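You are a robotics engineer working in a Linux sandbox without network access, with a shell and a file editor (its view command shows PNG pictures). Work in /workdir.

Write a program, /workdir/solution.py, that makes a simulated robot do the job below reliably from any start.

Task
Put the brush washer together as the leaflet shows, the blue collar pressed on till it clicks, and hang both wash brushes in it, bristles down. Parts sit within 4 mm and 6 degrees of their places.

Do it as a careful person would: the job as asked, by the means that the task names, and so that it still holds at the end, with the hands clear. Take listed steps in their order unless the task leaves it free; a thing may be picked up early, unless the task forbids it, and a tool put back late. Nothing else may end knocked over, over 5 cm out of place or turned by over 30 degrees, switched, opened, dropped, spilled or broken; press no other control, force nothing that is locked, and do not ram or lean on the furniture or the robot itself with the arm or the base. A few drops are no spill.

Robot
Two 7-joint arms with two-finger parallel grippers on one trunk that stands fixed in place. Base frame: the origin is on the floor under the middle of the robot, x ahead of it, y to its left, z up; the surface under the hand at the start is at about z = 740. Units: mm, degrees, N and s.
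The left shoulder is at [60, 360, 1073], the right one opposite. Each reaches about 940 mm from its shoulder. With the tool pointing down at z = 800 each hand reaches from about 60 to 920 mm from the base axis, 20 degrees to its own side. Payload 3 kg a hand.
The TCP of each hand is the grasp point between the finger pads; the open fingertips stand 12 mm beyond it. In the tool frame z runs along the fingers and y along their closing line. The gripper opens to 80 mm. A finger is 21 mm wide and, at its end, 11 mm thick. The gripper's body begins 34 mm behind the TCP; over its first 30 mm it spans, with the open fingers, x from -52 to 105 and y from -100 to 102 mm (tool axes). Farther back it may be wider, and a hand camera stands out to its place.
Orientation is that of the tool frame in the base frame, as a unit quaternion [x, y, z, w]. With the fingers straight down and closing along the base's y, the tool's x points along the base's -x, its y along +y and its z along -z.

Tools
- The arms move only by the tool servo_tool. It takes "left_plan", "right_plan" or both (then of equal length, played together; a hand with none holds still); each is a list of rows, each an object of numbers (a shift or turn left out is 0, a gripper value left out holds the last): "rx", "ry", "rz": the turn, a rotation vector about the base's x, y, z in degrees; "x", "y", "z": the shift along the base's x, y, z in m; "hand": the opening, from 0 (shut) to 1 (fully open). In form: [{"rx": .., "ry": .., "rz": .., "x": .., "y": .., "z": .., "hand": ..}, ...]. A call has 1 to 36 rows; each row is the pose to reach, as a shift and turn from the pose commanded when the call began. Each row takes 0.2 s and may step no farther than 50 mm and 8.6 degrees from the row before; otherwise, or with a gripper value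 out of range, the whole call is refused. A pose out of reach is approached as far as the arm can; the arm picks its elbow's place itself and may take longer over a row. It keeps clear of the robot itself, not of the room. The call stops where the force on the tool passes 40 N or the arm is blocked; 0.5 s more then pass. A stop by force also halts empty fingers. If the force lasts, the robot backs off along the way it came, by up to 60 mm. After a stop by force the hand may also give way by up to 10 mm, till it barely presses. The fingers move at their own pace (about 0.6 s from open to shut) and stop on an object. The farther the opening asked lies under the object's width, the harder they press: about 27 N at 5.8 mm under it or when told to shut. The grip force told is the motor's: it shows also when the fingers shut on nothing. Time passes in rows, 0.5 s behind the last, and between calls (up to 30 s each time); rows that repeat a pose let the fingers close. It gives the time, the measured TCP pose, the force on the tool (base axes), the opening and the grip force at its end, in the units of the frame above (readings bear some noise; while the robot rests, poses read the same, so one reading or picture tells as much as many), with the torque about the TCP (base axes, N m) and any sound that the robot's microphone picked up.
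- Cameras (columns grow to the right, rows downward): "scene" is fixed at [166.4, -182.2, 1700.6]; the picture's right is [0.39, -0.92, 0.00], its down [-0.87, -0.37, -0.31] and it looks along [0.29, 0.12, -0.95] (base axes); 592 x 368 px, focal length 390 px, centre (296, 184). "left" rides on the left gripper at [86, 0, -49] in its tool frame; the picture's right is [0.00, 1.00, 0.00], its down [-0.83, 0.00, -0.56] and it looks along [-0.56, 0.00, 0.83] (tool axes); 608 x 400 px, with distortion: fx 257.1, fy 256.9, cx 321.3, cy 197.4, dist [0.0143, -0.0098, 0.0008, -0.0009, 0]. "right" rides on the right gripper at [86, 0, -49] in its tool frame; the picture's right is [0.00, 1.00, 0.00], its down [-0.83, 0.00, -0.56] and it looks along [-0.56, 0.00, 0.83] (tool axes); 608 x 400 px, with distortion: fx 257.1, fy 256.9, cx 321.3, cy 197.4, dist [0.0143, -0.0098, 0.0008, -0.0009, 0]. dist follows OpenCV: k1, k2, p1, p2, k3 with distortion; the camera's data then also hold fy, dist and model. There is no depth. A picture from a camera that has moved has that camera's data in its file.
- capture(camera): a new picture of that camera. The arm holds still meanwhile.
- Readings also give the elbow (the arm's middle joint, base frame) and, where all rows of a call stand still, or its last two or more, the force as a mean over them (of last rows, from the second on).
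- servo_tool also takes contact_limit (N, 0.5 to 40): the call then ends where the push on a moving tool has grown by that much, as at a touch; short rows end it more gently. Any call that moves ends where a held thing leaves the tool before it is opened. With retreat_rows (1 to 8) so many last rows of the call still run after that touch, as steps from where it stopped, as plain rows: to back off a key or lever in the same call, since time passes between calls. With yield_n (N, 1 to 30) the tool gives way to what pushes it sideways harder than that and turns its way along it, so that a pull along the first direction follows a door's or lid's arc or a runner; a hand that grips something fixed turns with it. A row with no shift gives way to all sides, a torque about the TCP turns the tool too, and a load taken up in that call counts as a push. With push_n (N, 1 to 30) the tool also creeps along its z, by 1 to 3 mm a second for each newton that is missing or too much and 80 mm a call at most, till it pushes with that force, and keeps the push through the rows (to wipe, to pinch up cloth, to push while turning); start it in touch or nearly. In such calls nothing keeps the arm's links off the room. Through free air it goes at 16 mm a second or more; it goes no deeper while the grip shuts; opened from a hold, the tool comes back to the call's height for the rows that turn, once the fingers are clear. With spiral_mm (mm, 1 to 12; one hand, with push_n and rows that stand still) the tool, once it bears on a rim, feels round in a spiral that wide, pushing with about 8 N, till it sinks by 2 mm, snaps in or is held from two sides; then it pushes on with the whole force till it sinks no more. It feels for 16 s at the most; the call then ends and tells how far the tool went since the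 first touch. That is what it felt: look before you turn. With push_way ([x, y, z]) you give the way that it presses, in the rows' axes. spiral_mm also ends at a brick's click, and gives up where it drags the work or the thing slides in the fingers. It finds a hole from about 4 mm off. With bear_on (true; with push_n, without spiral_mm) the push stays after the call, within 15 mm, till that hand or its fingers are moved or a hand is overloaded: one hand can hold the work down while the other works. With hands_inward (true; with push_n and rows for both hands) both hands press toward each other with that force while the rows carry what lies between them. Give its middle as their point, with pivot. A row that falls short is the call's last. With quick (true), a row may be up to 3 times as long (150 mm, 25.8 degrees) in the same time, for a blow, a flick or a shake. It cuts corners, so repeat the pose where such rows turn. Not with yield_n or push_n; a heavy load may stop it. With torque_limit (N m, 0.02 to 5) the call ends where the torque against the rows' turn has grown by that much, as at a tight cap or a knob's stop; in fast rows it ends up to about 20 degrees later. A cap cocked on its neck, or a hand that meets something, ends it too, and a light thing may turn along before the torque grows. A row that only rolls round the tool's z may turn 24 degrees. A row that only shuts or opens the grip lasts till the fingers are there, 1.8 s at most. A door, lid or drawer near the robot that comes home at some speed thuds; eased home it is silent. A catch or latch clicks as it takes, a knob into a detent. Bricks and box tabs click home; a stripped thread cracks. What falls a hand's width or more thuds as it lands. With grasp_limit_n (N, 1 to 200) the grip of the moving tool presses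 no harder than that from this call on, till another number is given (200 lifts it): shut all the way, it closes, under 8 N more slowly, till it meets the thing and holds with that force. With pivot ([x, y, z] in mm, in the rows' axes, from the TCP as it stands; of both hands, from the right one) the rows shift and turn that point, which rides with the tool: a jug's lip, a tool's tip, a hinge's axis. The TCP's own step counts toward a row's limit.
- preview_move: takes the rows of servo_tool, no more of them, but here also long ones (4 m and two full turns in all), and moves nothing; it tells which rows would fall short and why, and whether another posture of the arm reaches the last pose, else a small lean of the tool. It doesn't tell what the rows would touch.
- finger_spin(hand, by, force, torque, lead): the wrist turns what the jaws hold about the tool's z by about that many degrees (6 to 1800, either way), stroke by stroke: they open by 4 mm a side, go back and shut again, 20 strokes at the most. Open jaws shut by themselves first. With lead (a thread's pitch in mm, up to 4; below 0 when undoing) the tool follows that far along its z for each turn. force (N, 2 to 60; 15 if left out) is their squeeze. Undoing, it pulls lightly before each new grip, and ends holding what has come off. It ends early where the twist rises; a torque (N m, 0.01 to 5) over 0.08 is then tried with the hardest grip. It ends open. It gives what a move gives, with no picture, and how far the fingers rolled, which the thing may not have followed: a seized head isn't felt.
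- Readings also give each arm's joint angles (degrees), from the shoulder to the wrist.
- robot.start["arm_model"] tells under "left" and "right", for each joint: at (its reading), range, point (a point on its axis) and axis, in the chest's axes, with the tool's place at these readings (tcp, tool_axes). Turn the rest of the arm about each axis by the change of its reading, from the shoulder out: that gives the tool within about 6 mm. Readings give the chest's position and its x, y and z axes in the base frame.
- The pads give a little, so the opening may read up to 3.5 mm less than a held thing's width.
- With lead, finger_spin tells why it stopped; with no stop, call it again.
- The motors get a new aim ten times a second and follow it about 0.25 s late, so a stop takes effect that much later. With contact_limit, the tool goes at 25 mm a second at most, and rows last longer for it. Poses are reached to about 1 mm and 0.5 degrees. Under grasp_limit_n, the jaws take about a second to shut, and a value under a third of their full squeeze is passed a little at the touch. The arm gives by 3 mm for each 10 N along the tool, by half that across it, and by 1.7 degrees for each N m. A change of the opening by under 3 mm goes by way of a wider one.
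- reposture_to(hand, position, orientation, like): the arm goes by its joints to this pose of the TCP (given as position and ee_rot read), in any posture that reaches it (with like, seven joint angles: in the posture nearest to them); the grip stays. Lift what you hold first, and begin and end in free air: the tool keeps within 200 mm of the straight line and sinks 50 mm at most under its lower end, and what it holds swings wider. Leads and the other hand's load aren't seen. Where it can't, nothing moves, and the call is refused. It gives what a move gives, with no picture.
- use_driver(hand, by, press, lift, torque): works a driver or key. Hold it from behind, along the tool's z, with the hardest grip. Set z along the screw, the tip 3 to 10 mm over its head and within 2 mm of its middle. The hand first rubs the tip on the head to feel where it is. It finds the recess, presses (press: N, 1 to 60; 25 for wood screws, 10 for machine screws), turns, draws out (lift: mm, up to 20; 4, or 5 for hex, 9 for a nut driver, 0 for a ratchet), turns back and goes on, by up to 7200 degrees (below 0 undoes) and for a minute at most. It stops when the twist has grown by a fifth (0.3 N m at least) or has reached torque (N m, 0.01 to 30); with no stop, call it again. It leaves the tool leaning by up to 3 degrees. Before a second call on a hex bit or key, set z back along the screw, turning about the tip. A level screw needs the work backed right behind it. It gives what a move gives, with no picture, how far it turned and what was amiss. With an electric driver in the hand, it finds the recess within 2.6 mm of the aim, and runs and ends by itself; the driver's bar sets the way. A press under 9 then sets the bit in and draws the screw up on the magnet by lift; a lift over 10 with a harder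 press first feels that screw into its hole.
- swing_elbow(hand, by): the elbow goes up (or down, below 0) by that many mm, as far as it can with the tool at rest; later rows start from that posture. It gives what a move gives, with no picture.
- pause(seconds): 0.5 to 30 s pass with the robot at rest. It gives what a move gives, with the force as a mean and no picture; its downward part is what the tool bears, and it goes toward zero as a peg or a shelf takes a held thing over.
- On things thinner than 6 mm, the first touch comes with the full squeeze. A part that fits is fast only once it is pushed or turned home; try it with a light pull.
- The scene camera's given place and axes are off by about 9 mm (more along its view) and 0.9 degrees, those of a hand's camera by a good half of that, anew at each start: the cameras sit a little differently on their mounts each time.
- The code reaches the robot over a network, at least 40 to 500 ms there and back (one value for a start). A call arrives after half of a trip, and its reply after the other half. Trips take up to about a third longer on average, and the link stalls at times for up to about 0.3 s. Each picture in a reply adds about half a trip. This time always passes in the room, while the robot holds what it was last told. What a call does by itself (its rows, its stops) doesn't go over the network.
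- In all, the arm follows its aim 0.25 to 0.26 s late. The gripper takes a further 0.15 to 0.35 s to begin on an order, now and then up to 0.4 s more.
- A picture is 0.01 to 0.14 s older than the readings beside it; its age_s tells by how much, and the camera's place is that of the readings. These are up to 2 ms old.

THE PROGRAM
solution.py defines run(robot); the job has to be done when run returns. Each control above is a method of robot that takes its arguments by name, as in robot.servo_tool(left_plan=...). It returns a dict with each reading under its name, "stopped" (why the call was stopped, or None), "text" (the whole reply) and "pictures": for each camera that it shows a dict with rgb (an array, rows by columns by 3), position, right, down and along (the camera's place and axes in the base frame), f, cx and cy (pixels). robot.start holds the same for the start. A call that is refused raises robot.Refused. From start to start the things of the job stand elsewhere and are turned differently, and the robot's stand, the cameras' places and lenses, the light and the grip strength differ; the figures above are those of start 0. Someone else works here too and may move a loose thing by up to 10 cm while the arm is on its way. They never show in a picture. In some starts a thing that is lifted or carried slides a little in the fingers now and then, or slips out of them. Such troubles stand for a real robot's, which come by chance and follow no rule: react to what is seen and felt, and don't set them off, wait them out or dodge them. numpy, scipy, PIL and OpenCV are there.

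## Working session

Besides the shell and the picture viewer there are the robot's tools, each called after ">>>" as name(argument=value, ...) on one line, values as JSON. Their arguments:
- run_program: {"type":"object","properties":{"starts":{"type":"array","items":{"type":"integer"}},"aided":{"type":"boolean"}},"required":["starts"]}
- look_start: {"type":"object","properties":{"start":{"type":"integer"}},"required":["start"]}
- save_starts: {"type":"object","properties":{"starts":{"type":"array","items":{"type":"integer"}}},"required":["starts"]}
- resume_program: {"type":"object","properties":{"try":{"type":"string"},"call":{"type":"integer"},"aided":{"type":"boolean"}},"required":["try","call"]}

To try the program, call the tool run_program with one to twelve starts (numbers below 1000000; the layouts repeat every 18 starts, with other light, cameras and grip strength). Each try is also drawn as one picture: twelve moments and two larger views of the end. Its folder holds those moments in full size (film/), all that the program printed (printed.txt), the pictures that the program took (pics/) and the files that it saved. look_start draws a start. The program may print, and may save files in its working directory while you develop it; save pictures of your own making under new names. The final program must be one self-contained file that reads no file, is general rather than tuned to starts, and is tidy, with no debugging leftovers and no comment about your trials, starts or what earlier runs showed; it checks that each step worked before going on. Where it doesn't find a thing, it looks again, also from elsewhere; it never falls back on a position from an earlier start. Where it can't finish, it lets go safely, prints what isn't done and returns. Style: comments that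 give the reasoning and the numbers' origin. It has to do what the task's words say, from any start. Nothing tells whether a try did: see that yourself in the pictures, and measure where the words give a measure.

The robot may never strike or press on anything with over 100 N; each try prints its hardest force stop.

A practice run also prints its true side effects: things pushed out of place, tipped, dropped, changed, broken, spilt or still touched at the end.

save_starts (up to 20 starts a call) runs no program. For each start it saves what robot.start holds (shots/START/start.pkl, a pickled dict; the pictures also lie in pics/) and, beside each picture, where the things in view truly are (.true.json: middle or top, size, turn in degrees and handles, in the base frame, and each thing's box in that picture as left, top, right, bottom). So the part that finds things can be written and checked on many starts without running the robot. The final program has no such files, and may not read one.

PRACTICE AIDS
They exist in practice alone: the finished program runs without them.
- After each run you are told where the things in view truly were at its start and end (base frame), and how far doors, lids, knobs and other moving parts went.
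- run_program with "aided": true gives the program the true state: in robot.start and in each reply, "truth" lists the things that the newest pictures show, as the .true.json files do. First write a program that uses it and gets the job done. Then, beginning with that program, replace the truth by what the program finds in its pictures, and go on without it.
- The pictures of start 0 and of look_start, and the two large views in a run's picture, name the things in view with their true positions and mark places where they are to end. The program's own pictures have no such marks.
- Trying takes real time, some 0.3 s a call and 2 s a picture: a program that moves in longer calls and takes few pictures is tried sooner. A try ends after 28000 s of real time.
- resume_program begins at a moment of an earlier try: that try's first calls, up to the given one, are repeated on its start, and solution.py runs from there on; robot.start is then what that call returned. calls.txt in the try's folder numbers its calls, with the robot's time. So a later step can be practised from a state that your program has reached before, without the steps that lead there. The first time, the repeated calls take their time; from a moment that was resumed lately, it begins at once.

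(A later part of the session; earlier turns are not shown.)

```bash
cd /workdir; cat src/a_geom.py src/b_parts.py src/c_fit.py
```

```text
import functools
import itertools
import math
from collections import namedtuple

import cv2
import numpy as np
from scipy.linalg import block_diag
from scipy.spatial.distance import cdist
from scipy.spatial.transform import Rotation

# ------------------------------------------------------------------ geometry
# Lengths are in mm, angles in degrees. A pose is a 4 x 4 matrix.

X, Y, Z = np.eye(3)


def unit(v):
    v = np.asarray(v, float)
    return v / (np.linalg.norm(v, axis=-1, keepdims=True) + 1e-12)


def pose(R=None, p=(0, 0, 0)):
    T = np.eye(4)
    T[:3, :3] = np.eye(3) if R is None else R
    T[:3, 3] = p
    return T


def shift(*p):
    return pose(None, np.ravel(p))


def turn(axis, degrees):
    return pose(Rotation.from_rotvec(unit(axis) * degrees, degrees=True).as_matrix())


def inv(T):
    return pose(T[:3, :3].T, -T[:3, :3].T @ T[:3, 3])


def apply(T, P):
    return np.asarray(P, float) @ T[:3, :3].T + T[:3, 3]


def frame(z, x, p=(0, 0, 0)):
    """The pose with this z axis and its x axis as near to x as can be."""
    z = unit(z)
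    y = unit(np.cross(z, x))
    return pose(np.column_stack([np.cross(y, z), y, z]), p)


def rotvec(R):
    return Rotation.from_matrix(R[:3, :3]).as_rotvec(degrees=True)


def angle(a, b):
    return float(np.degrees(np.arccos(np.clip(unit(a) @ unit(b), -1, 1))))


def heading(degrees):
    return np.array([np.cos(np.radians(degrees)), np.sin(np.radians(degrees)), 0])


def bearing(v):
    return float(np.degrees(np.arctan2(v[1], v[0])))


def norm(v):
    return float(np.linalg.norm(v))


# ---------------------------------------------------------------- the solids
# A solid tells where a camera should see its edges (points, tangents and which
# of them face the eye) and where rays first meet it.

class Box:
    """A block from corner lo to corner hi, its edges rounded by `radius`."""

    def __init__(self, lo, hi, radius=0.0, step=4.0, creases=True, foot=True):
        self.lo, self.hi = np.array(lo, float), np.array(hi, float)
        self.radius, self.creases = radius, creases
        mid, half = (self.lo + self.hi) / 2, (self.hi - self.lo) / 2
        rows = []
        for a in range(3):
            t, b, c = np.eye(3)[[a, (a + 1) % 3, (a + 2) % 3]]
            for s in spaced(2 * half[a], step):
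                for n1 in (b, -b):
                    for n2 in (c, -c):
                        if foot or (n1 + n2)[2] >= 0:
                            rows.append([mid + t * half * (2 * s - 1) + (n1 + n2) * (half - radius), t, n1, n2])
        self.core, self.tangent, self.n1, self.n2 = np.array(rows).transpose(1, 0, 2)

    def edges(self, eye):
        sight = eye - self.core
        a, b = (sight * self.n1).sum(1), (sight * self.n2).sum(1)
        outline = (a > 0) != (b > 0)
        # On a rounded edge the outline lies where the surface is square to the sight line.
        out = np.where(outline[:, None], np.abs(b)[:, None] * self.n1 + np.abs(a)[:, None] * self.n2,
                       self.n1 + self.n2)
        return self.core + self.radius * unit(out), self.tangent, outline | (self.creases & (a > 0))

    def first_hit(self, eye, rays):
        with np.errstate(divide='ignore', invalid='ignore'):
            a, b = (self.lo + 0.6 * self.radius - eye) / rays, (self.hi - 0.6 * self.radius - eye) / rays
        near, far = np.minimum(a, b).max(1), np.maximum(a, b).min(1)
        return np.where((near < far) & (near > 0), near, np.inf)

    def distance(self, P):
        d = np.maximum(self.lo - P, P - self.hi)
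        return np.linalg.norm(np.maximum(d, 0), axis=1) + np.minimum(d.max(1), 0)


class Lathe:
    """A turned body round the z axis through `at`. The profile's (r, z) corners run
    counter-clockwise; those listed in `rings` show as lines even inside the outline."""

    def __init__(self, profile, rings=(), at=(0, 0, 0), step=4.0):
        self.profile, self.at = np.array(profile, float), np.array(at, float)
        d = np.roll(self.profile, -1, 0) - self.profile
        normal = unit(np.column_stack([d[:, 1], -d[:, 0]]))
        sides, circles = [], []
        for i, (r, z) in enumerate(self.profile):
            if normal[i, 0] > 1e-6:
                sides += [[r + s * d[i, 0], z + s * d[i, 1], *normal[i], sign]
                          for s in spaced(norm(d[i]), step) for sign in (1, -1)]
            if r > 0:
                circles += [[r, z, *normal[i - 1], *normal[i], 2 * np.pi * s, i in rings]
                            for s in spaced(2 * np.pi * r, min(step, r / 3))]
        self.sides, self.circles = np.reshape(sides, (-1, 5)).T, np.array(circles, float).T

    def edges(self, eye):
        eye = eye - self.at
        far, toward = np.hypot(eye[0], eye[1]) + 1e-9, np.arctan2(eye[1], eye[0])
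        r, z, nr, nz, sign = self.sides
        cosine = (r - nz * (eye[2] - z) / nr) / far
        a = toward + sign * np.arccos(np.clip(cosine, -1, 1))
        P = np.column_stack([r * np.cos(a), r * np.sin(a), z])
        T = np.column_stack([-nz * np.cos(a), -nz * np.sin(a), nr])
        r, z, nr1, nz1, nr2, nz2, a, ring = self.circles
        radial, up = far * np.cos(a - toward) - r, eye[2] - z
        front1, front2 = nr1 * radial + nz1 * up > 0, nr2 * radial + nz2 * up > 0
        return (np.vstack([P, np.column_stack([r * np.cos(a), r * np.sin(a), z])]) + self.at,
                np.vstack([T, np.column_stack([-np.sin(a), np.cos(a), 0 * a])]),
                np.r_[np.abs(cosine) < 0.97, (front1 != front2) | (front1 & (ring > 0))])

    def first_hit(self, eye, rays):
        eye = eye - self.at
        best = np.full(len(rays), np.inf)
        flat2, mixed, eye2 = (rays[:, :2] ** 2).sum(1), rays[:, :2] @ eye[:2], eye[:2] @ eye[:2]
        with np.errstate(divide='ignore', invalid='ignore'):
            for (r0, z0), (r1, z1) in zip(self.profile, np.roll(self.profile, -1, 0)):
                if abs(z1 - z0) < 1e-6:
                    t = (z0 - eye[2]) / rays[:, 2]
                    r2 = flat2 * t * t + 2 * mixed * t + eye2
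                    best = np.where((t > 0) & (t < best) & ((r2 - r0 * r0) * (r2 - r1 * r1) < 0), t, best)
                elif r0 + r1 > 0:
                    slope = (r1 - r0) / (z1 - z0)
                    k0, k1 = r0 + slope * (eye[2] - z0), slope * rays[:, 2]
                    a, b, c = flat2 - k1 * k1, mixed - k0 * k1, eye2 - k0 * k0
                    root = np.sqrt(b * b - a * c)
                    for t in ((-b - root) / a, (-b + root) / a):
                        z = eye[2] + t * rays[:, 2]
                        best = np.where((t > 0) & (t < best) & ((z - z0) * (z - z1) < 0), t, best)
        return best

    def distance(self, P):
        P = P - self.at
        Q = np.column_stack([np.hypot(P[:, 0], P[:, 1]), P[:, 2]])[:, None] - self.profile
        d = np.roll(self.profile, -1, 0) - self.profile
        along = np.clip((Q * d).sum(2) / (d * d).sum(1), 0, 1)
        gap = np.linalg.norm(Q - along[..., None] * d, axis=2).min(1)
        share = Q[..., 1] / (d[:, 1] + 1e-12)
        inside = ((share >= 0) & (share < 1) & (share * d[:, 0] > Q[..., 0])).sum(1) % 2
        return np.where(inside, -gap, gap)


class Line:
    """A closed line on a surface, such as the mouth of a hole; it hides nothing."""

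    def __init__(self, corners, normal=Z, step=4.0):
        corners = np.array(corners, float)
        rows = [[a + s * (b - a), unit(b - a)] for a, b in zip(corners, np.roll(corners, -1, 0))
                for s in spaced(norm(b - a), step)]
        (self.points, self.tangent), self.normal = np.array(rows).transpose(1, 0, 2), normal

    def edges(self, eye):
        return self.points, self.tangent, unit(eye - self.points) @ self.normal > 0.2

    def first_hit(self, eye, rays):
        return np.full(len(rays), np.inf)

    def distance(self, P):
        return np.full(len(P), np.inf)


def spaced(length, step):
    """Where to sample an edge, as fractions of it; corners are left out as they blur."""
    count = max(1, int(length / step))
    return (np.arange(count) + 1) / (count + 1)


def circle(x, y, z, r, count=20):
    r = r / np.cos(np.pi / count)       # the sides' middles then lie on the circle
    return [np.array([x, y, z]) + r * heading(a) for a in np.arange(count) * 360 / count]


def square(x, y, z, side):
    return [(x + a * side / 2, y + b * side / 2, z) for a, b in ((1, 1), (-1, 1), (-1, -1), (1, -1))]


# ----------------------------------------------------------------- the parts
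# All sizes were measured by fitting these shapes to close pictures from several sides.

ORDER = ('sieve', 'collar', 'post', 'hanger', 'yellow', 'green')       # the leaflet's steps 2 to 6

BOARD_THICK = 10.7
PLATE_TOP, POT_FLOOR, POT_RIM = 7.5, 10.0, 76.3
COLLAR_SEAT = POT_RIM - 8
SOCKET_X, SOCKET_TOP = 61.0, 47.5
POST_LENGTH = 131.0
BAR_THICK, CAP_TOP, CAP_DEPTH = 11.8, 25.6, 22.0
HOLE_X = {'yellow': -44.0, 'green': -78.0}      # the leaflet hangs the yellow brush next to the post
SHOULDER = 99.3                                 # from a brush's tip to the step that it hangs by
THINNEST = 2.0                                  # fingers nearer than this hold nothing

BRUSH = [Lathe([(0, 0), (2.4, 7), (3.5, 14), (3.7, 27.3), (4.3, 59.4), (4.3, SHOULDER), (7, SHOULDER), (7, 131.5),
                (4.55, 135.5), (4.25, 160), (2.7, 186.7), (0, 188.7)], rings=(3, 4, 6), step=2.5)]

# Each part's z axis points up as it will sit in the washer.
SHAPES = {
    # Origin under the pot's middle, x toward the socket. The plate's lower edges drown in its shadow.
    'pot': [Box((-55, -55, 0), (78, 55, PLATE_TOP), 1.3, creases=False, foot=False),
            Lathe([(0, PLATE_TOP), (44, PLATE_TOP), (44, POT_RIM - 0.6), (43.4, POT_RIM), (41.4, POT_RIM),
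                   (40.8, POT_RIM - 0.6), (40.8, POT_FLOOR), (0, POT_FLOOR)], rings=(5,)),
            Box((SOCKET_X - 9.3, -9.3, PLATE_TOP), (SOCKET_X + 9.3, 9.3, SOCKET_TOP), step=2.5, foot=False),
            Line(square(SOCKET_X, 0, SOCKET_TOP, 10.55), step=2)],
    # Origin between its feet, which hide under the disc.
    'sieve': [Lathe([(0, 11), (38.5, 11), (38.5, 12.6), (2.5, 12.6), (2.5, 65), (5.3, 65), (6.3, 66), (6.3, 83),
                     (4.3, 85), (0, 85)], rings=(2,), step=2.5)],
    'collar': [Lathe([(44.5, 0), (47.8, 0), (47.8, 10.6), (46.8, 11.6), (29.5, 11.6), (29.5, 25.2), (26.3, 25.2),
                      (26.3, 8), (44.5, 8)], rings=(5, 6), step=3)],
    'post': [Box((-5, -5, 0), (5, 5, POST_LENGTH), 0.3, step=2.5)],
    # Origin in the mouth of the square hole under the cap, the arm along -x.
    'hanger': [Box((-90, -12, 0), (9.3, 12, BAR_THICK), step=3),
               Box((-9.2, -9.2, BAR_THICK), (9.2, 9.2, CAP_TOP), step=2.5, foot=False)]
    + [Line(circle(x, 0, BAR_THICK, 5.05)) for x in HOLE_X.values()],
    'yellow': BRUSH,
    'green': BRUSH,
    # Origin in the middle of its top, x across it and away from the robot.
    'board': [Line([(165, 240, 0), (-165, 240, 0), (-165, -240, 0), (165, -240, 0)], step=10)],
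    # Origin under the middle of its lower edge, x away from the robot; the sheet leans back by 30 degrees.
    'leaflet': [Line([(0, -210, 5), (0, 210, 5), (150.5, 210, 265), (150.5, -210, 265)], (-0.87, 0, 0.5), step=10)],
}


def skin(solids):
    """Points all over a shape, about 8 mm apart."""
    points = np.vstack([solid.edges(900 * side)[0] for solid in solids for side in (X, Y)])
    return points[np.unique(np.round(points / 8), axis=0, return_index=True)[1]]


SKIN = {name: skin(solids) for name, solids in SHAPES.items()}
SKIN['sieve'] = np.vstack([SKIN['sieve'], circle(0, 0, 0, 30, 12)])        # its feet
BOUNDS = {name: Box(points.min(0) - 5, points.max(0) + 5, step=1000) for name, points in SKIN.items()}
MIDDLE = {'pot': (0, 0, 38), 'sieve': (0, 0, 12), 'collar': (0, 0, 12), 'post': (0, 0, POST_LENGTH / 2),
          'hanger': (-40, 0, 6), 'yellow': (0, 0, 110), 'green': (0, 0, 110), 'board': (0, 0, 0), 'leaflet': (0, 0, 0)}


# ------------------------------------------------- fitting shapes to pictures

def nudged(T, step):
    """T shifted by step[:3] and turned by step[3:] about its own axes."""
    return T @ pose(Rotation.from_rotvec(step[3:], degrees=True).as_matrix(), step[:3])


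def offset(A, B):
    """The step that nudges A onto B."""
    D = inv(A) @ B
    return np.r_[D[:3, 3], rotvec(D)]


class Unknown:
    """A pose to be fitted, with what is known of it beforehand: a guess and its spread."""

    def __init__(self, T, spread, axes=None):
        self.T = T
        self.expect(spread, axes)

    def expect(self, spread, axes=None):
        """Takes the present pose as the guess. The spread is along and round its own axes, or those given."""
        A = np.eye(4) if axes is None else inv(axes) @ self.T
        R, p = A[:3, :3], A[:3, 3]
        carry = np.block([[R, np.radians(np.cross(p, R.T).T)], [0 * R, R]]) / np.array(spread, float)[:, None]
        self.guess, self.weight = self.T, carry.T @ carry


class Thing(Unknown):
    """A part, the board or the leaflet, posed in the base frame."""

    def __init__(self, name, T, spread=(20, 20, 20, 15, 15, 15), axes=None):
        super().__init__(T, spread, axes)
        self.name, self.solids = name, SHAPES[name]

    @property
    def middle(self):
        return apply(self.T, MIDDLE[self.name])

    def edges(self, eye):
        """Points and tangents, in its own frame, of the edges that face the eye."""
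        eye = apply(inv(self.T), eye)
        local, tangent, facing = (np.concatenate(a) for a in zip(*(solid.edges(eye) for solid in self.solids)))
        return local[facing], tangent[facing]


def hidden(P, eye, things):
    """Which points lie behind one of the things."""
    far, rays = np.linalg.norm(P - eye, axis=1), unit(P - eye)
    behind = np.zeros(len(P), bool)
    for thing in things:
        back = inv(thing.T)
        source, own = apply(back, eye), rays @ back[:3, :3].T
        near = np.flatnonzero(BOUNDS[thing.name].first_hit(source, own) < far)
        for solid in thing.solids if len(near) else ():
            behind[near] |= solid.first_hit(source, own[near]) < far[near] - 2.5
    return behind


class View:
    """A hand camera's picture. Its true place is the stated one, corrected by the fitted error of the
    camera's mount and by this picture's own share of noise in the arm's readings."""

    def __init__(self, picture, hand, mount, tools, gaps):
        self.hand, self.mount, self.tools, self.gaps = hand, mount, tools, gaps
        self.stated = frame(picture['along'], picture['right'], picture['position'])
        self.noise = Unknown(np.eye(4), (0.3, 0.3, 0.3, 0.06, 0.06, 0.06))
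        self.f = np.array([picture['f'], picture.get('fy', picture['f'])], float)
        self.centre = np.array([picture['cx'], picture['cy']], float)
        self.lens = np.array(picture.get('dist', np.zeros(5)), float)
        self.rgb = np.asarray(picture['rgb'], np.uint8)
        self.smooth = cv2.GaussianBlur(self.rgb.astype(np.float32), (0, 0), 0.7)
        self.size = np.array(self.rgb.shape[1::-1])
        self.open = np.ones(self.rgb.shape[:2], np.uint8)
        self.mask_hands()

    @property
    def T(self):
        return self.stated @ self.mount.T @ self.noise.T

    def project(self, P):
        """The pixels of points, and the points in the camera's frame."""
        C = apply(inv(self.T), P)
        x, y = (C[:, :2] / np.maximum(C[:, 2:], 1e-3)).T
        k1, k2, p1, p2, k3 = self.lens
        r2 = np.minimum(x * x + y * y, 2.5)     # the lens formula folds back far outside the picture
        gain = 1 + r2 * (k1 + r2 * (k2 + r2 * k3))
        x, y = x * gain + 2 * p1 * x * y + p2 * (r2 + 2 * x * x), y * gain + p1 * (r2 + 2 * y * y) + 2 * p2 * x * y
        return np.column_stack([x, y]) * self.f + self.centre, C

    def mask_hands(self):
        """Marks where the hands hide the scene."""
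        for hand, tool in self.tools.items():
            balls = hand_balls(self.gaps[hand])
            if hand == self.hand:
                balls = balls[balls[:, 0] < 30]
            pixels, C = self.project(apply(tool, balls[:, :3]))
            for (u, v), point, radius in zip(pixels, C, balls[:, 3]):
                if point[2] > radius + 15 and max(abs(u), abs(v)) < 2000:
                    reach = (radius + 1.5) * self.f[0] * norm(point) / point[2] ** 2 + 1
                    cv2.circle(self.open, (round(u), round(v)), round(reach), 0, -1)

    def shows(self, pixels, C, margin=5):
        inside = (C[:, 2] > 25) & (pixels > margin).all(1) & (pixels < self.size - margin).all(1)
        u, v = np.clip(pixels, 0, self.size - 1).astype(int).T
        return inside & (self.open[v, u] > 0)

    def outline(self, thing, others):
        """The thing's edges in sight: points in its own frame, their pixels and the normals there."""
        T, eye = thing.T, self.T[:3, 3]
        local, tangent = thing.edges(eye)
        pixels, C = self.project(apply(T, local))
        keep = np.flatnonzero(self.shows(pixels, C))
        keep = keep[~hidden(apply(T, local[keep]), eye, [thing] + [o for o in others if o.name != thing.name])]
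        along = unit(self.project(apply(T, local[keep] + 0.1 * tangent[keep]))[0] - pixels[keep])
        return local[keep], pixels[keep], along[:, ::-1] * (-1, 1)

    def sample(self, pixels, image=None):
        pixels = pixels.astype(np.float32)
        return cv2.remap(self.smooth if image is None else image, pixels[..., 0], pixels[..., 1], cv2.INTER_CUBIC,
                         borderMode=cv2.BORDER_REPLICATE)

    def find_edges(self, pixels, normals, reach):
        """For each pixel the best edge within reach across it: how far off it lies, and how sure it is (0 to 1)."""
        s = np.arange(-np.ceil(reach) - 1, np.ceil(reach) + 1.1, 0.5)
        line = pixels[:, None] + s[:, None] * normals[:, None]
        aside = normals[:, None, ::-1] * (-1, 1)
        left, right = self.sample(line - aside), self.sample(line + aside)
        profile = (left + right + 2 * self.sample(line)) / 4
        slope = np.linalg.norm(profile[:, 2:] - profile[:, :-2], axis=2)
        crossing = np.linalg.norm(left - right, axis=2)[:, 2:-2] / 2       # an edge that runs another way
        s, before, at, after = s[2:-2], slope[:, :-2], slope[:, 1:-1], slope[:, 2:]
        peak = (at >= before) & (at > after) & (crossing < 0.6 * at + 1)
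        best = (peak * np.sqrt(at) * np.exp(-0.5 * (s / reach) ** 2)).argmax(1)
        before, at, after, peak = (a[np.arange(len(best)), best] for a in (before, at, after, peak))
        # Grain and the wood's figure give slopes of up to about 4 grey levels a pixel.
        return (s[best] + 0.25 * (before - after) / np.minimum(before - 2 * at + after, -1e-3) * peak,
                peak * np.clip((at - 3) / 10, 0, 1))


def fit(things, views, others=(), reaches=(6, 4, 3, 2, 1.5), cameras=1):
    """Moves the things' poses till their edges lie on the pictures' edges; `others` only hide things.
    The search narrows through `reaches`, in pixels. With `cameras` 1 each picture's noise is fitted too,
    with 2 also the cameras' mounts."""
    unknowns = list(things) + [view.noise for view in views] * (cameras > 0)
    unknowns += list(dict.fromkeys(view.mount for view in views)) * (cameras > 1)
    column = {unknown: slice(6 * i, 6 * i + 6) for i, unknown in enumerate(unknowns)}
    for reach in reaches:
        blocks, gaps, sure = [], [], []
        for view in views:
            for thing in things:
                local, pixels, normals = view.outline(thing, list(things) + list(others))
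                if len(local) == 0:
                    continue
                gap, strength = view.find_edges(pixels, normals, reach)
                T = inv(view.T) @ thing.T
                C = apply(T, local)
                # How each gap changes as its point moves in the camera's frame.
                pull = np.column_stack([normals, -(normals * C[:, :2]).sum(1) / C[:, 2]]) * view.f[0] / C[:, 2:]
                J = np.zeros((len(local), 6 * len(unknowns)))
                own = pull @ T[:3, :3]
                J[:, column[thing]] = np.hstack([own, np.radians(np.cross(local, own))])
                for camera in (view.noise, view.mount)[:cameras]:
                    J[:, column[camera]] = -np.hstack([pull, np.radians(np.cross(C, pull))])
                blocks.append(J), gaps.append(gap), sure.append(strength)
        if not blocks:
            return
        J, gaps, sure = np.vstack(blocks), np.concatenate(gaps), np.concatenate(sure)
        prior = block_diag(*(unknown.weight for unknown in unknowns))
        drift = np.concatenate([offset(unknown.guess, unknown.T) for unknown in unknowns])
        step = np.zeros(len(drift))
        for width in reach * np.array([1, 0.6, 0.4, 0.3]):
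            # Neighbouring points share their errors, so each counts as if good to 1 pixel only.
            weight = sure / (1 + ((gaps - J @ step) / width) ** 2) ** 2
            information = (J.T * weight) @ J + prior
            step = np.linalg.solve(information, (J.T * weight) @ gaps - prior @ drift)
        for unknown in unknowns:
            unknown.T = nudged(unknown.T, step[column[unknown]])
    covariance = np.linalg.inv(information)
    for unknown in unknowns:
        unknown.doubt = covariance[column[unknown], column[unknown]]


def support(thing, views, others=()):
    """The share of the thing's edges in sight that the pictures bear out."""
    agree = []
    for view in views:
        _, pixels, normals = view.outline(thing, others)
        if len(pixels):
            gap, strength = view.find_edges(pixels, normals, 2)
            agree += list(np.minimum(1, 2 * strength) * np.exp(-0.5 * (gap / 0.8) ** 2))
    return float(np.sum(agree) / (len(agree) + 8))
```

```bash
cd /workdir; cat src/d_find.py src/e_chain.py
```

```text
# ------------------------------------------------------------ finding a thing

# Hue and least saturation of the painted parts. The wood is duller than the yellow brush in any light.
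PAINT = {'collar': (215, 0.45), 'hanger': (3, 0.4), 'yellow': (49, 0.58), 'green': (135, 0.35)}

# How each thing may lie, likeliest first: its turn about its x and y axes, and the bearings worth trying.
ROUND, ANY = [0], np.arange(0, 360, 10)
LIES = {
    'board': [(0, 0, np.arange(-15, 15.1, 1.5))],
    'leaflet': [(0, 0, np.arange(-24, 24.1, 1.5))],
    'pot': [(0, 0, np.arange(0, 360, 6))],
    'sieve': [(0, 0, ROUND), (0, 16, ANY[::3]), (0, 36, ANY[::2]), (0, 115, ANY)],
    'collar': [(0, 0, ROUND), (0, 12, ANY[::3]), (180, 0, ROUND), (0, 28, ANY[::3]), (180, 20, ANY[::3])],
    'post': [(0, 90, np.arange(0, 180, 3)), (0, 83, np.arange(0, 360, 3))],
    'hanger': [(0, 0, ANY), (0, 10, ANY), (0, -10, ANY), (20, 0, ANY), (-20, 0, ANY), (90, 0, ANY), (-90, 0, ANY),
               (180, 9, ANY)],
    'yellow': [(0, 90, np.arange(0, 360, 3))],
    'green': [(0, 90, np.arange(0, 360, 3))],
}


def paint(view, name):
    """How much each pixel has the part's colour, from 0 to 1."""
    hue, saturation, value = cv2.split(cv2.cvtColor(view.smooth / 255, cv2.COLOR_RGB2HSV))
    off = np.abs((hue - PAINT[name][0] + 180) % 360 - 180)
    wide = 12 if name in ('yellow', 'hanger') else 30       # the brown ferrules lie between these two
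    return (np.clip((wide - off) / 5 + 1, 0, 1) * np.clip((saturation - PAINT[name][1]) / 0.12 + 0.5, 0, 1)
            * np.clip(value / 0.05 - 1, 0, 1))


def painted_points(name):
    """Points well inside the painted bulk of a part."""
    if name == 'collar':
        return np.array(circle(0, 0, 9, 39, 16))
    if name == 'hanger':
        return np.array([(x, y, 6) for x in (-85, -64, -58, -30, -20, -10, 0) for y in (-5, 5)] + [(0, 0, 19)] * 2, float)
    return np.outer(np.arange(66, 175, 8), Z)


def colouring(thing, views, others):
    """How much of the part's colour the pictures show where it should be."""
    if thing.name not in PAINT:
        return 1.0
    P, seen = apply(thing.T, painted_points(thing.name)), []
    for view in views:
        pixels, C = view.project(P)
        keep = view.shows(pixels, C) & ~hidden(P, view.T[:3, 3], [o for o in others if o.name != thing.name])
        if keep.any():
            seen += list(view.sample(pixels[keep][None], paint(view, thing.name))[0])
    return float(np.sum(seen) / (len(seen) + 1))


def belief(thing, views, others):
    """How well edges and colour bear out a pose. True poses score about 0.6 or more, false ones under 0.4."""
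    return support(thing, views, others) * min(1.0, colouring(thing, views, others) / 0.5)


class Chart:
    """The pictures laid out as maps of level planes. What truly lies in a plane falls on the same spot of its
    map from every camera. A map has 8 layers for edges of 8 directions, and one for the part's colour."""

    CELL = 2.5

    def __init__(self, name, views, known, area):
        self.views, self.maps = views, {}
        # The maps reach beyond the area as far as the thing may stick out of it.
        self.border = int(np.linalg.norm(SKIN[name] - MIDDLE[name], axis=1).max() / self.CELL) + 4
        self.corner = np.array(area[0], float)
        self.size = tuple(((area[1] - self.corner) / self.CELL).astype(int))
        self.colours = [paint(view, name) if name in PAINT else np.ones(view.open.shape, np.float32) for view in views]
        self.free = [view.open.copy() for view in views]
        for view, free in zip(views, self.free):
            for thing in known:
                pixels, C = view.project(apply(thing.T, SKIN[thing.name]))
                if thing.name not in (name, 'board') and (C[:, 2] > 25).sum() > 2:
                    cv2.fillConvexPoly(free, cv2.convexHull(pixels[C[:, 2] > 25].round().astype(np.int32)), 0)

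    def level(self, z):
        z = 3 * round(z / 3)
        if z not in self.maps:
            size = tuple(n + 2 * self.border for n in self.size)
            grid = (np.indices(size).reshape(2, -1).T - self.border) * self.CELL + self.corner
            P = np.column_stack([grid, np.full(len(grid), z)])
            total, weights = np.zeros((9, *size), np.float32), np.full(size, 0.05, np.float32)
            for view, free, colour in zip(self.views, self.free, self.colours):
                pixels, C = view.project(P)
                # A view counts by its pixels to the mm, which fall off with distance and slant.
                sharp = view.f[0] * abs(view.T[2, 3] - z) / (C * C).sum(1) * (C[:, 2] > 0.55 * np.linalg.norm(C, axis=1))
                u, v = pixels.T.reshape(2, *size).astype(np.float32)
                weight = cv2.erode(cv2.remap(free, u, v, cv2.INTER_NEAREST), None) * np.minimum(
                    sharp, 0.6).reshape(size).astype(np.float32)
                image = cv2.remap(view.smooth, u, v, cv2.INTER_LINEAR)
                dx, dy = cv2.Sobel(image, -1, 0, 1) / 4, cv2.Sobel(image, -1, 1, 0) / 4
                # Doubled angles, as an edge and its reverse are the same edge.
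                cos2, sin2 = (dx * dx - dy * dy).sum(2), 2 * (dx * dy).sum(2)
                power = np.hypot(cos2, sin2) + 1e-6
                strength = 1 - np.exp(-np.sqrt(power) / 30)
                for k in range(8):
                    match = np.maximum(0, -(cos2 * math.cos(k * np.pi / 4) + sin2 * math.sin(k * np.pi / 4)) / power)
                    total[k] += weight * strength * match ** 2
                total[8] += weight * cv2.remap(colour, u, v, cv2.INTER_LINEAR)
                weights += weight
            total /= weights
            # Hatching of all directions at once, as in print or clutter, is no sign of any one edge.
            total[:8] -= 0.5 * total[:8].mean(0)
            self.maps[z] = total
        return self.maps[z]

    def mean(self, points, layers):
        """The mean of the maps under these points, for each place that their origin could have."""
        total = np.zeros(self.size, np.float32)
        for point, layer in zip(points, layers):
            i, j = np.round(point[:2] / self.CELL).astype(int) + self.border
            total += self.level(point[2])[layer, i:i + self.size[0], j:j + self.size[1]]
        return total / len(points)

    def scan(self, name, lie, floors, count):
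        """The likeliest poses of a thing that lies in this way on one of the floors."""
        found = []
        for floor in floors:
            T = turn(Y, lie[1]) @ turn(X, lie[0])
            middle = apply(T, MIDDLE[name])
            low = 0 if name in ('board', 'leaflet') else apply(T, SKIN[name])[:, 2].min()
            thing = Thing(name, shift(-middle[0], -middle[1], floor - low) @ T)
            local, tangent = thing.edges(4000 * Z)
            P, along = apply(thing.T, local), tangent @ T[:3, :3].T
            keep = np.flatnonzero(~hidden(P, 4000 * Z, [thing]) & (np.abs(along[:, 2]) < 0.9) & (P[:, 2] < floor + 100))
            keep = keep[np.linspace(0, len(keep) - 1, min(len(keep), 70)).astype(int)]
            for yaw in lie[2]:
                spin = turn(Z, yaw)
                directions = np.degrees(np.arctan2(along[keep, 1], along[keep, 0])) + yaw
                score = self.mean(apply(spin, P[keep]), np.round(directions / 22.5).astype(int) % 8)
                if name in PAINT:
                    inside = apply(spin @ thing.T, painted_points(name))
                    score *= self.mean(inside, [8] * len(inside))
                for _ in range(3):
                    i, j = np.unravel_index(score.argmax(), self.size)
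                    place = np.array([i, j]) * self.CELL + self.corner
                    found.append((score[i, j], place, yaw, shift(*place, 0) @ spin @ thing.T))
                    score[max(i - 8, 0):i + 9, max(j - 8, 0):j + 9] = 0
        best = []
        for score, place, yaw, T in sorted(found, key=lambda row: -row[0]):
            if score > 0.01 and all(norm(place - p) > 15 or abs((yaw - a + 180) % 360 - 180) > 35 for p, a, _ in best):
                best.append((place, yaw, T))
                if len(best) == count:
                    break
        return [T for _, _, T in best]


def lying(name, T, loose=1.0):
    """A thing that rests about so: it may be elsewhere on the bench, but hardly higher, and only small things tip."""
    rise, tip = (2, 0.05) if name in ('board', 'leaflet', 'pot') else (5, 8)
    return Thing(name, T, loose * np.array([12, 12, rise, tip, tip, 10]), shift(apply(T, MIDDLE[name])))


def refine(thing, views, others, reaches=(6, 4, 3, 2, 1.5, 1.5)):
    """Fits one thing with the cameras held fast, and tells how well it is borne out."""
    fit([thing], views, others, reaches, cameras=0)
    return belief(thing, views, others)


def polish(thing, views, others, trials, enough):
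    """Fits a thing, and unless it is then well borne out, fits it again from each trial pose and keeps the best."""
    score = refine(thing, views, others)
    for trial in trials:
        if score > enough:
            break
        before, thing.T = thing.T, trial
        borne = refine(thing, views, others, (8, 6, 4, 3, 2, 1.5))
        thing.T, score = (thing.T, borne) if borne > score + 0.01 else (before, score)
    return score


def jostled(thing, axes, steps):
    """The thing's pose shifted and turned by each of the steps, either way, in the frame `axes`."""
    return [nudged(axes, sign * np.array(step, float)) @ inv(axes) @ thing.T for step in steps for sign in (1, -1)]


def find(name, views, known, area, floors, enough=0.62, count=3):
    """The best pose for a thing in an area (its least and greatest x and y), and how well it is borne out."""
    chart, best, score = Chart(name, views[-6:], known, area), None, 0.0
    if name in PAINT:       # only where its colour is strongest is worth a close search
        colour = cv2.GaussianBlur(chart.level(floors[0] + 12)[8], (0, 0), 8)
        spots = (np.argwhere(colour >= 0.7 * colour.max()) - chart.border) * chart.CELL + chart.corner
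        if colour.max() < 0.02:
            return None, 0.0
        chart = Chart(name, views[-6:], known, (spots.min(0) - 35, spots.max(0) + 35))
    for lie in LIES[name]:
        for T in chart.scan(name, lie, floors, count):
            thing = lying(name, T)
            borne = refine(thing, views, known)
            if borne > score:
                best, score = thing, borne
        if best and name in ORDER:
            best = lying(name, best.T)
            score = polish(best, views, known, jostled(best, shift(best.middle), [
                (0, 0, 0, 7, 0, 0), (0, 0, 0, 0, 7, 0), (*(5 * best.T[:3, 2]), 0, 0, 0)]), 0.72)
        if score > enough:
            break
    return best, score


def calibrate(pot, board, views):
    """Fits the cameras' mounts, with pot and board as the target. Returns how well the worst view bears the pot out."""
    for view in views:
        # The stated place may be too far off for the fit to catch, so the pot is first sought in each view alone.
        seen, _ = find('pot', [view], [], (pot.middle[:2] - 45, pot.middle[:2] + 45), [board.T[2, 3]], count=2)
        if seen is not None and angle(seen.T[:3, 0], pot.T[:3, 0]) < 10:
            view.noise.T = inv(view.stated @ view.mount.T) @ pot.T @ inv(seen.T) @ view.T
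    fit([pot], views, reaches=(3, 3, 2), cameras=2)
    fit([board], views, [pot], reaches=(16, 10, 6, 4), cameras=0)
    fit([pot, board], views, reaches=(4, 3, 2, 1.5, 1.5), cameras=2)
    return min(support(pot, [view]) for view in views if len(view.outline(pot, [])[0]) > 60)


# ------------------------------------------------------------------ the arms

DOWN = frame(-Z, -X)        # fingers straight down, camera toward the robot
MOUNT = frame((-0.5623, 0, 0.8269), Y, (86, 0, -48.7))      # the hand camera in the tool frame, as stated


def hand_balls(gap):
    """The hand as balls (x, y, z, radius) in the tool frame, from the stated sizes and its pictures."""
    balls = []
    for side in (1, -1):
        for z, out, thick, wide in ((9, 3, 3, 7.5), (3, 3, 3, 7.5), (-4, 3, 3, 7.5), (9, 9, 3, 7.5), (3, 9.5, 3, 7.5),
                                    (-4, 10, 3, 7.5), (-11, 10, 4, 6.5), (-19, 15, 5, 5.5), (-28, 20, 6, 4.5)):
            balls += [(x, side * (gap / 2 + out), z, thick) for x in (-wide, 0, wide)]
    for y in np.linspace(-88, 88, 13):
        wide = 8 if abs(y) > 70 else 12
        balls += [(x, y, z, 14) for x, z in ((-wide + 2, -49), (wide - 2, -49), (-wide - 3, -72), (wide + 3, -72),
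                                             (-wide - 6, -95), (wide + 6, -95))]
        balls.append((0, y, -112, 14))
    balls += [(x, y, z, 5) for x in (-47, -36) for y in (-11, 0, 11) for z in (-41, -55, -68)]     # the box at its back
    balls += [(89, y, -53, 17) for y in (-4, 4)] + [(x, 0, -52 - 0.47 * (95 - x), 8) for x in (35, 50, 65)]  # the camera
    balls += [(0, 0, -135, 48), (45, -45, -132, 28), (0, 0, -195, 55), (0, 0, -250, 55)]
    return np.array(balls, float)


class Chain:
    """One arm's joints, from robot.start['arm_model']."""

    EASY = np.array([5, -10, 0, 130, 0, 60, -45.0])         # a posture with the elbow up, as the arms start
    SPAN = np.array([70, 90, 45, 90, 130, 130, 350.0])      # how readily each joint may leave it

    def __init__(self, model, chest):
        self.zero = np.array(model['at'], float)
        self.low, self.high = np.array(model['range'], float).T
        self.points = apply(chest, model['point'])
        self.axes = unit(np.array(model['axis']) @ chest[:3, :3].T)
        x, _, z = np.array(model['tool_axes'], float)
        self.tool = chest @ frame(z, x, model['tcp'])

    def forward(self, q):
        """For rows of joint angles: the tool's poses, and the joints' places and axes."""
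        q = np.radians(np.atleast_2d(q) - self.zero)
        T, places, axes = np.tile(np.eye(4), (len(q), 1, 1)), [], []
        for i in range(7):
            places.append(T[:, :3, :3] @ self.points[i] + T[:, :3, 3])
            axes.append(T[:, :3, :3] @ self.axes[i])
            K = np.cross(np.eye(3), self.axes[i])
            R = np.eye(3) + np.sin(q[:, i, None, None]) * K + (1 - np.cos(q[:, i, None, None])) * (K @ K)
            joint = np.tile(np.eye(4), (len(q), 1, 1))
            joint[:, :3, :3], joint[:, :3, 3] = R, self.points[i] - R @ self.points[i]
            T = T @ joint
        return T @ self.tool, np.stack(places, 1), np.stack(axes, 1)

    def balls(self, q):
        """The arm's links between shoulder and wrist as balls, for each row of joint angles."""
        _, at, axes = self.forward(q)
        bend = at[:, 3] + 82 * unit(np.cross(axes[:, 3], axes[:, 4])) * np.sign(
            ((at[:, 4] - at[:, 3]) * np.cross(axes[:, 3], axes[:, 4])).sum(1, keepdims=True))
        centres = [at[:, 1] + s * (at[:, 2] - at[:, 1]) for s in (0, 0.35, 0.7)] + [at[:, 3]]
        centres += [bend + s * (at[:, 4] - bend) for s in (0.25, 0.45, 0.65, 0.85, 1)]
        radii = np.broadcast_to(np.array([100, 80, 80, 100, 75, 70, 75, 80, 75.0])[:, None], (len(at), 9, 1))
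        return np.concatenate([np.stack(centres, 1), radii], 2)

    def strain(self, q):
        """How awkward postures are, and its slope: far from the easy one, or near a joint's end."""
        under, over = np.maximum(self.low + 30 - q, 0) / 18, np.maximum(q - self.high + 30, 0) / 18
        away = (q - self.EASY) / self.SPAN
        return (away ** 2 + under ** 2 + over ** 2).sum(-1), 2 * away / self.SPAN + (over - under) / 9

    def solve(self, goals, seeds, relax=True):
        """Joint angles for each goal pose, starting from its seed, and their cost (inf if out of reach)."""
        goals, q = np.asarray(goals), np.array(seeds, float)
        for step in range(60 if relax else 12):
            T, at, axes = self.forward(q)
            # Turns are weighed by a lever of 300 mm so that they compare with shifts.
            J = np.concatenate([np.cross(axes, T[:, None, :3, 3] - at) / 300, axes], 2).transpose(0, 2, 1)
            miss = np.hstack([(goals[:, :3, 3] - T[:, :3, 3]) / 300, Rotation.from_matrix(
                goals[:, :3, :3] @ T[:, :3, :3].transpose(0, 2, 1)).as_rotvec()])
            JJ = J @ J.transpose(0, 2, 1)
            back = J.transpose(0, 2, 1) @ np.linalg.inv(JJ + 1e-3 * np.eye(6))
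            dq = np.degrees(back @ miss[..., None])[..., 0]
            if relax and step < 52:
                dq -= 150 * ((np.eye(7) - back @ J) @ self.strain(q)[1][..., None])[..., 0]
            dq /= np.maximum(1, np.abs(dq).max(1, keepdims=True) / 20)
            q = np.clip(q + dq, self.low + 6, self.high - 6)
        # Near a singular posture small corrections of the tool would take large joint moves.
        cost = self.strain(q)[0] + (0.15 / np.sqrt(np.linalg.eigvalsh(JJ)[:, 0] + 1e-9)) ** 2
        return q, np.where(np.linalg.norm(miss, axis=1) < 0.004, cost, np.inf)

    def postures(self, goals, near=None):
        """The best posture for each goal and its cost; one far from `near` costs a little more."""
        seeds = [self.EASY + (0, 0, 0, 0, a, 0, b) for a in (-50, 50) for b in (-110, 0, 110)]
        seeds += [] if near is None else [near]
        q, cost = self.solve(np.repeat(goals, len(seeds), 0), np.tile(seeds, (len(goals), 1)))
        if near is not None:
            cost += np.linalg.norm(q - near, axis=1) / 400
        q, cost = q.reshape(len(goals), -1, 7), cost.reshape(len(goals), -1)
        return q[np.arange(len(goals)), cost.argmin(1)], cost.min(1)


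def between(A, B, share):
    """The pose so far along the straight way from A to B."""
    R = Rotation.from_rotvec(share * rotvec(B @ inv(A)), degrees=True).as_matrix() @ A[:3, :3]
    return pose(R, A[:3, 3] + share * (B[:3, 3] - A[:3, 3]))


def apart(A, B):
    return norm(A[:3, 3] - B[:3, 3]), norm(rotvec(A @ inv(B)))


def paced(way, step, swing=7.5):
    """Poses along a way, at most `step` mm and `swing` degrees apart, easing in and out."""
    lengths = [max(d / step, a / swing, 1e-6) for d, a in (apart(A, B) for A, B in zip(way, way[1:]))]
    marks = np.r_[0, np.cumsum(lengths)]
    count = int(np.ceil(marks[-1])) + (2 if marks[-1] > 0.3 else 0)
    speed = np.minimum(1, np.minimum(np.arange(count) + 1, count - np.arange(count)) / 3 + 0.17)
    index = np.interp(np.cumsum(speed) / speed.sum() * marks[-1], marks, np.arange(len(way)))
    return [between(way[min(int(i), len(way) - 2)], way[min(int(i), len(way) - 2) + 1], i - min(int(i), len(way) - 2))
            for i in index]
```

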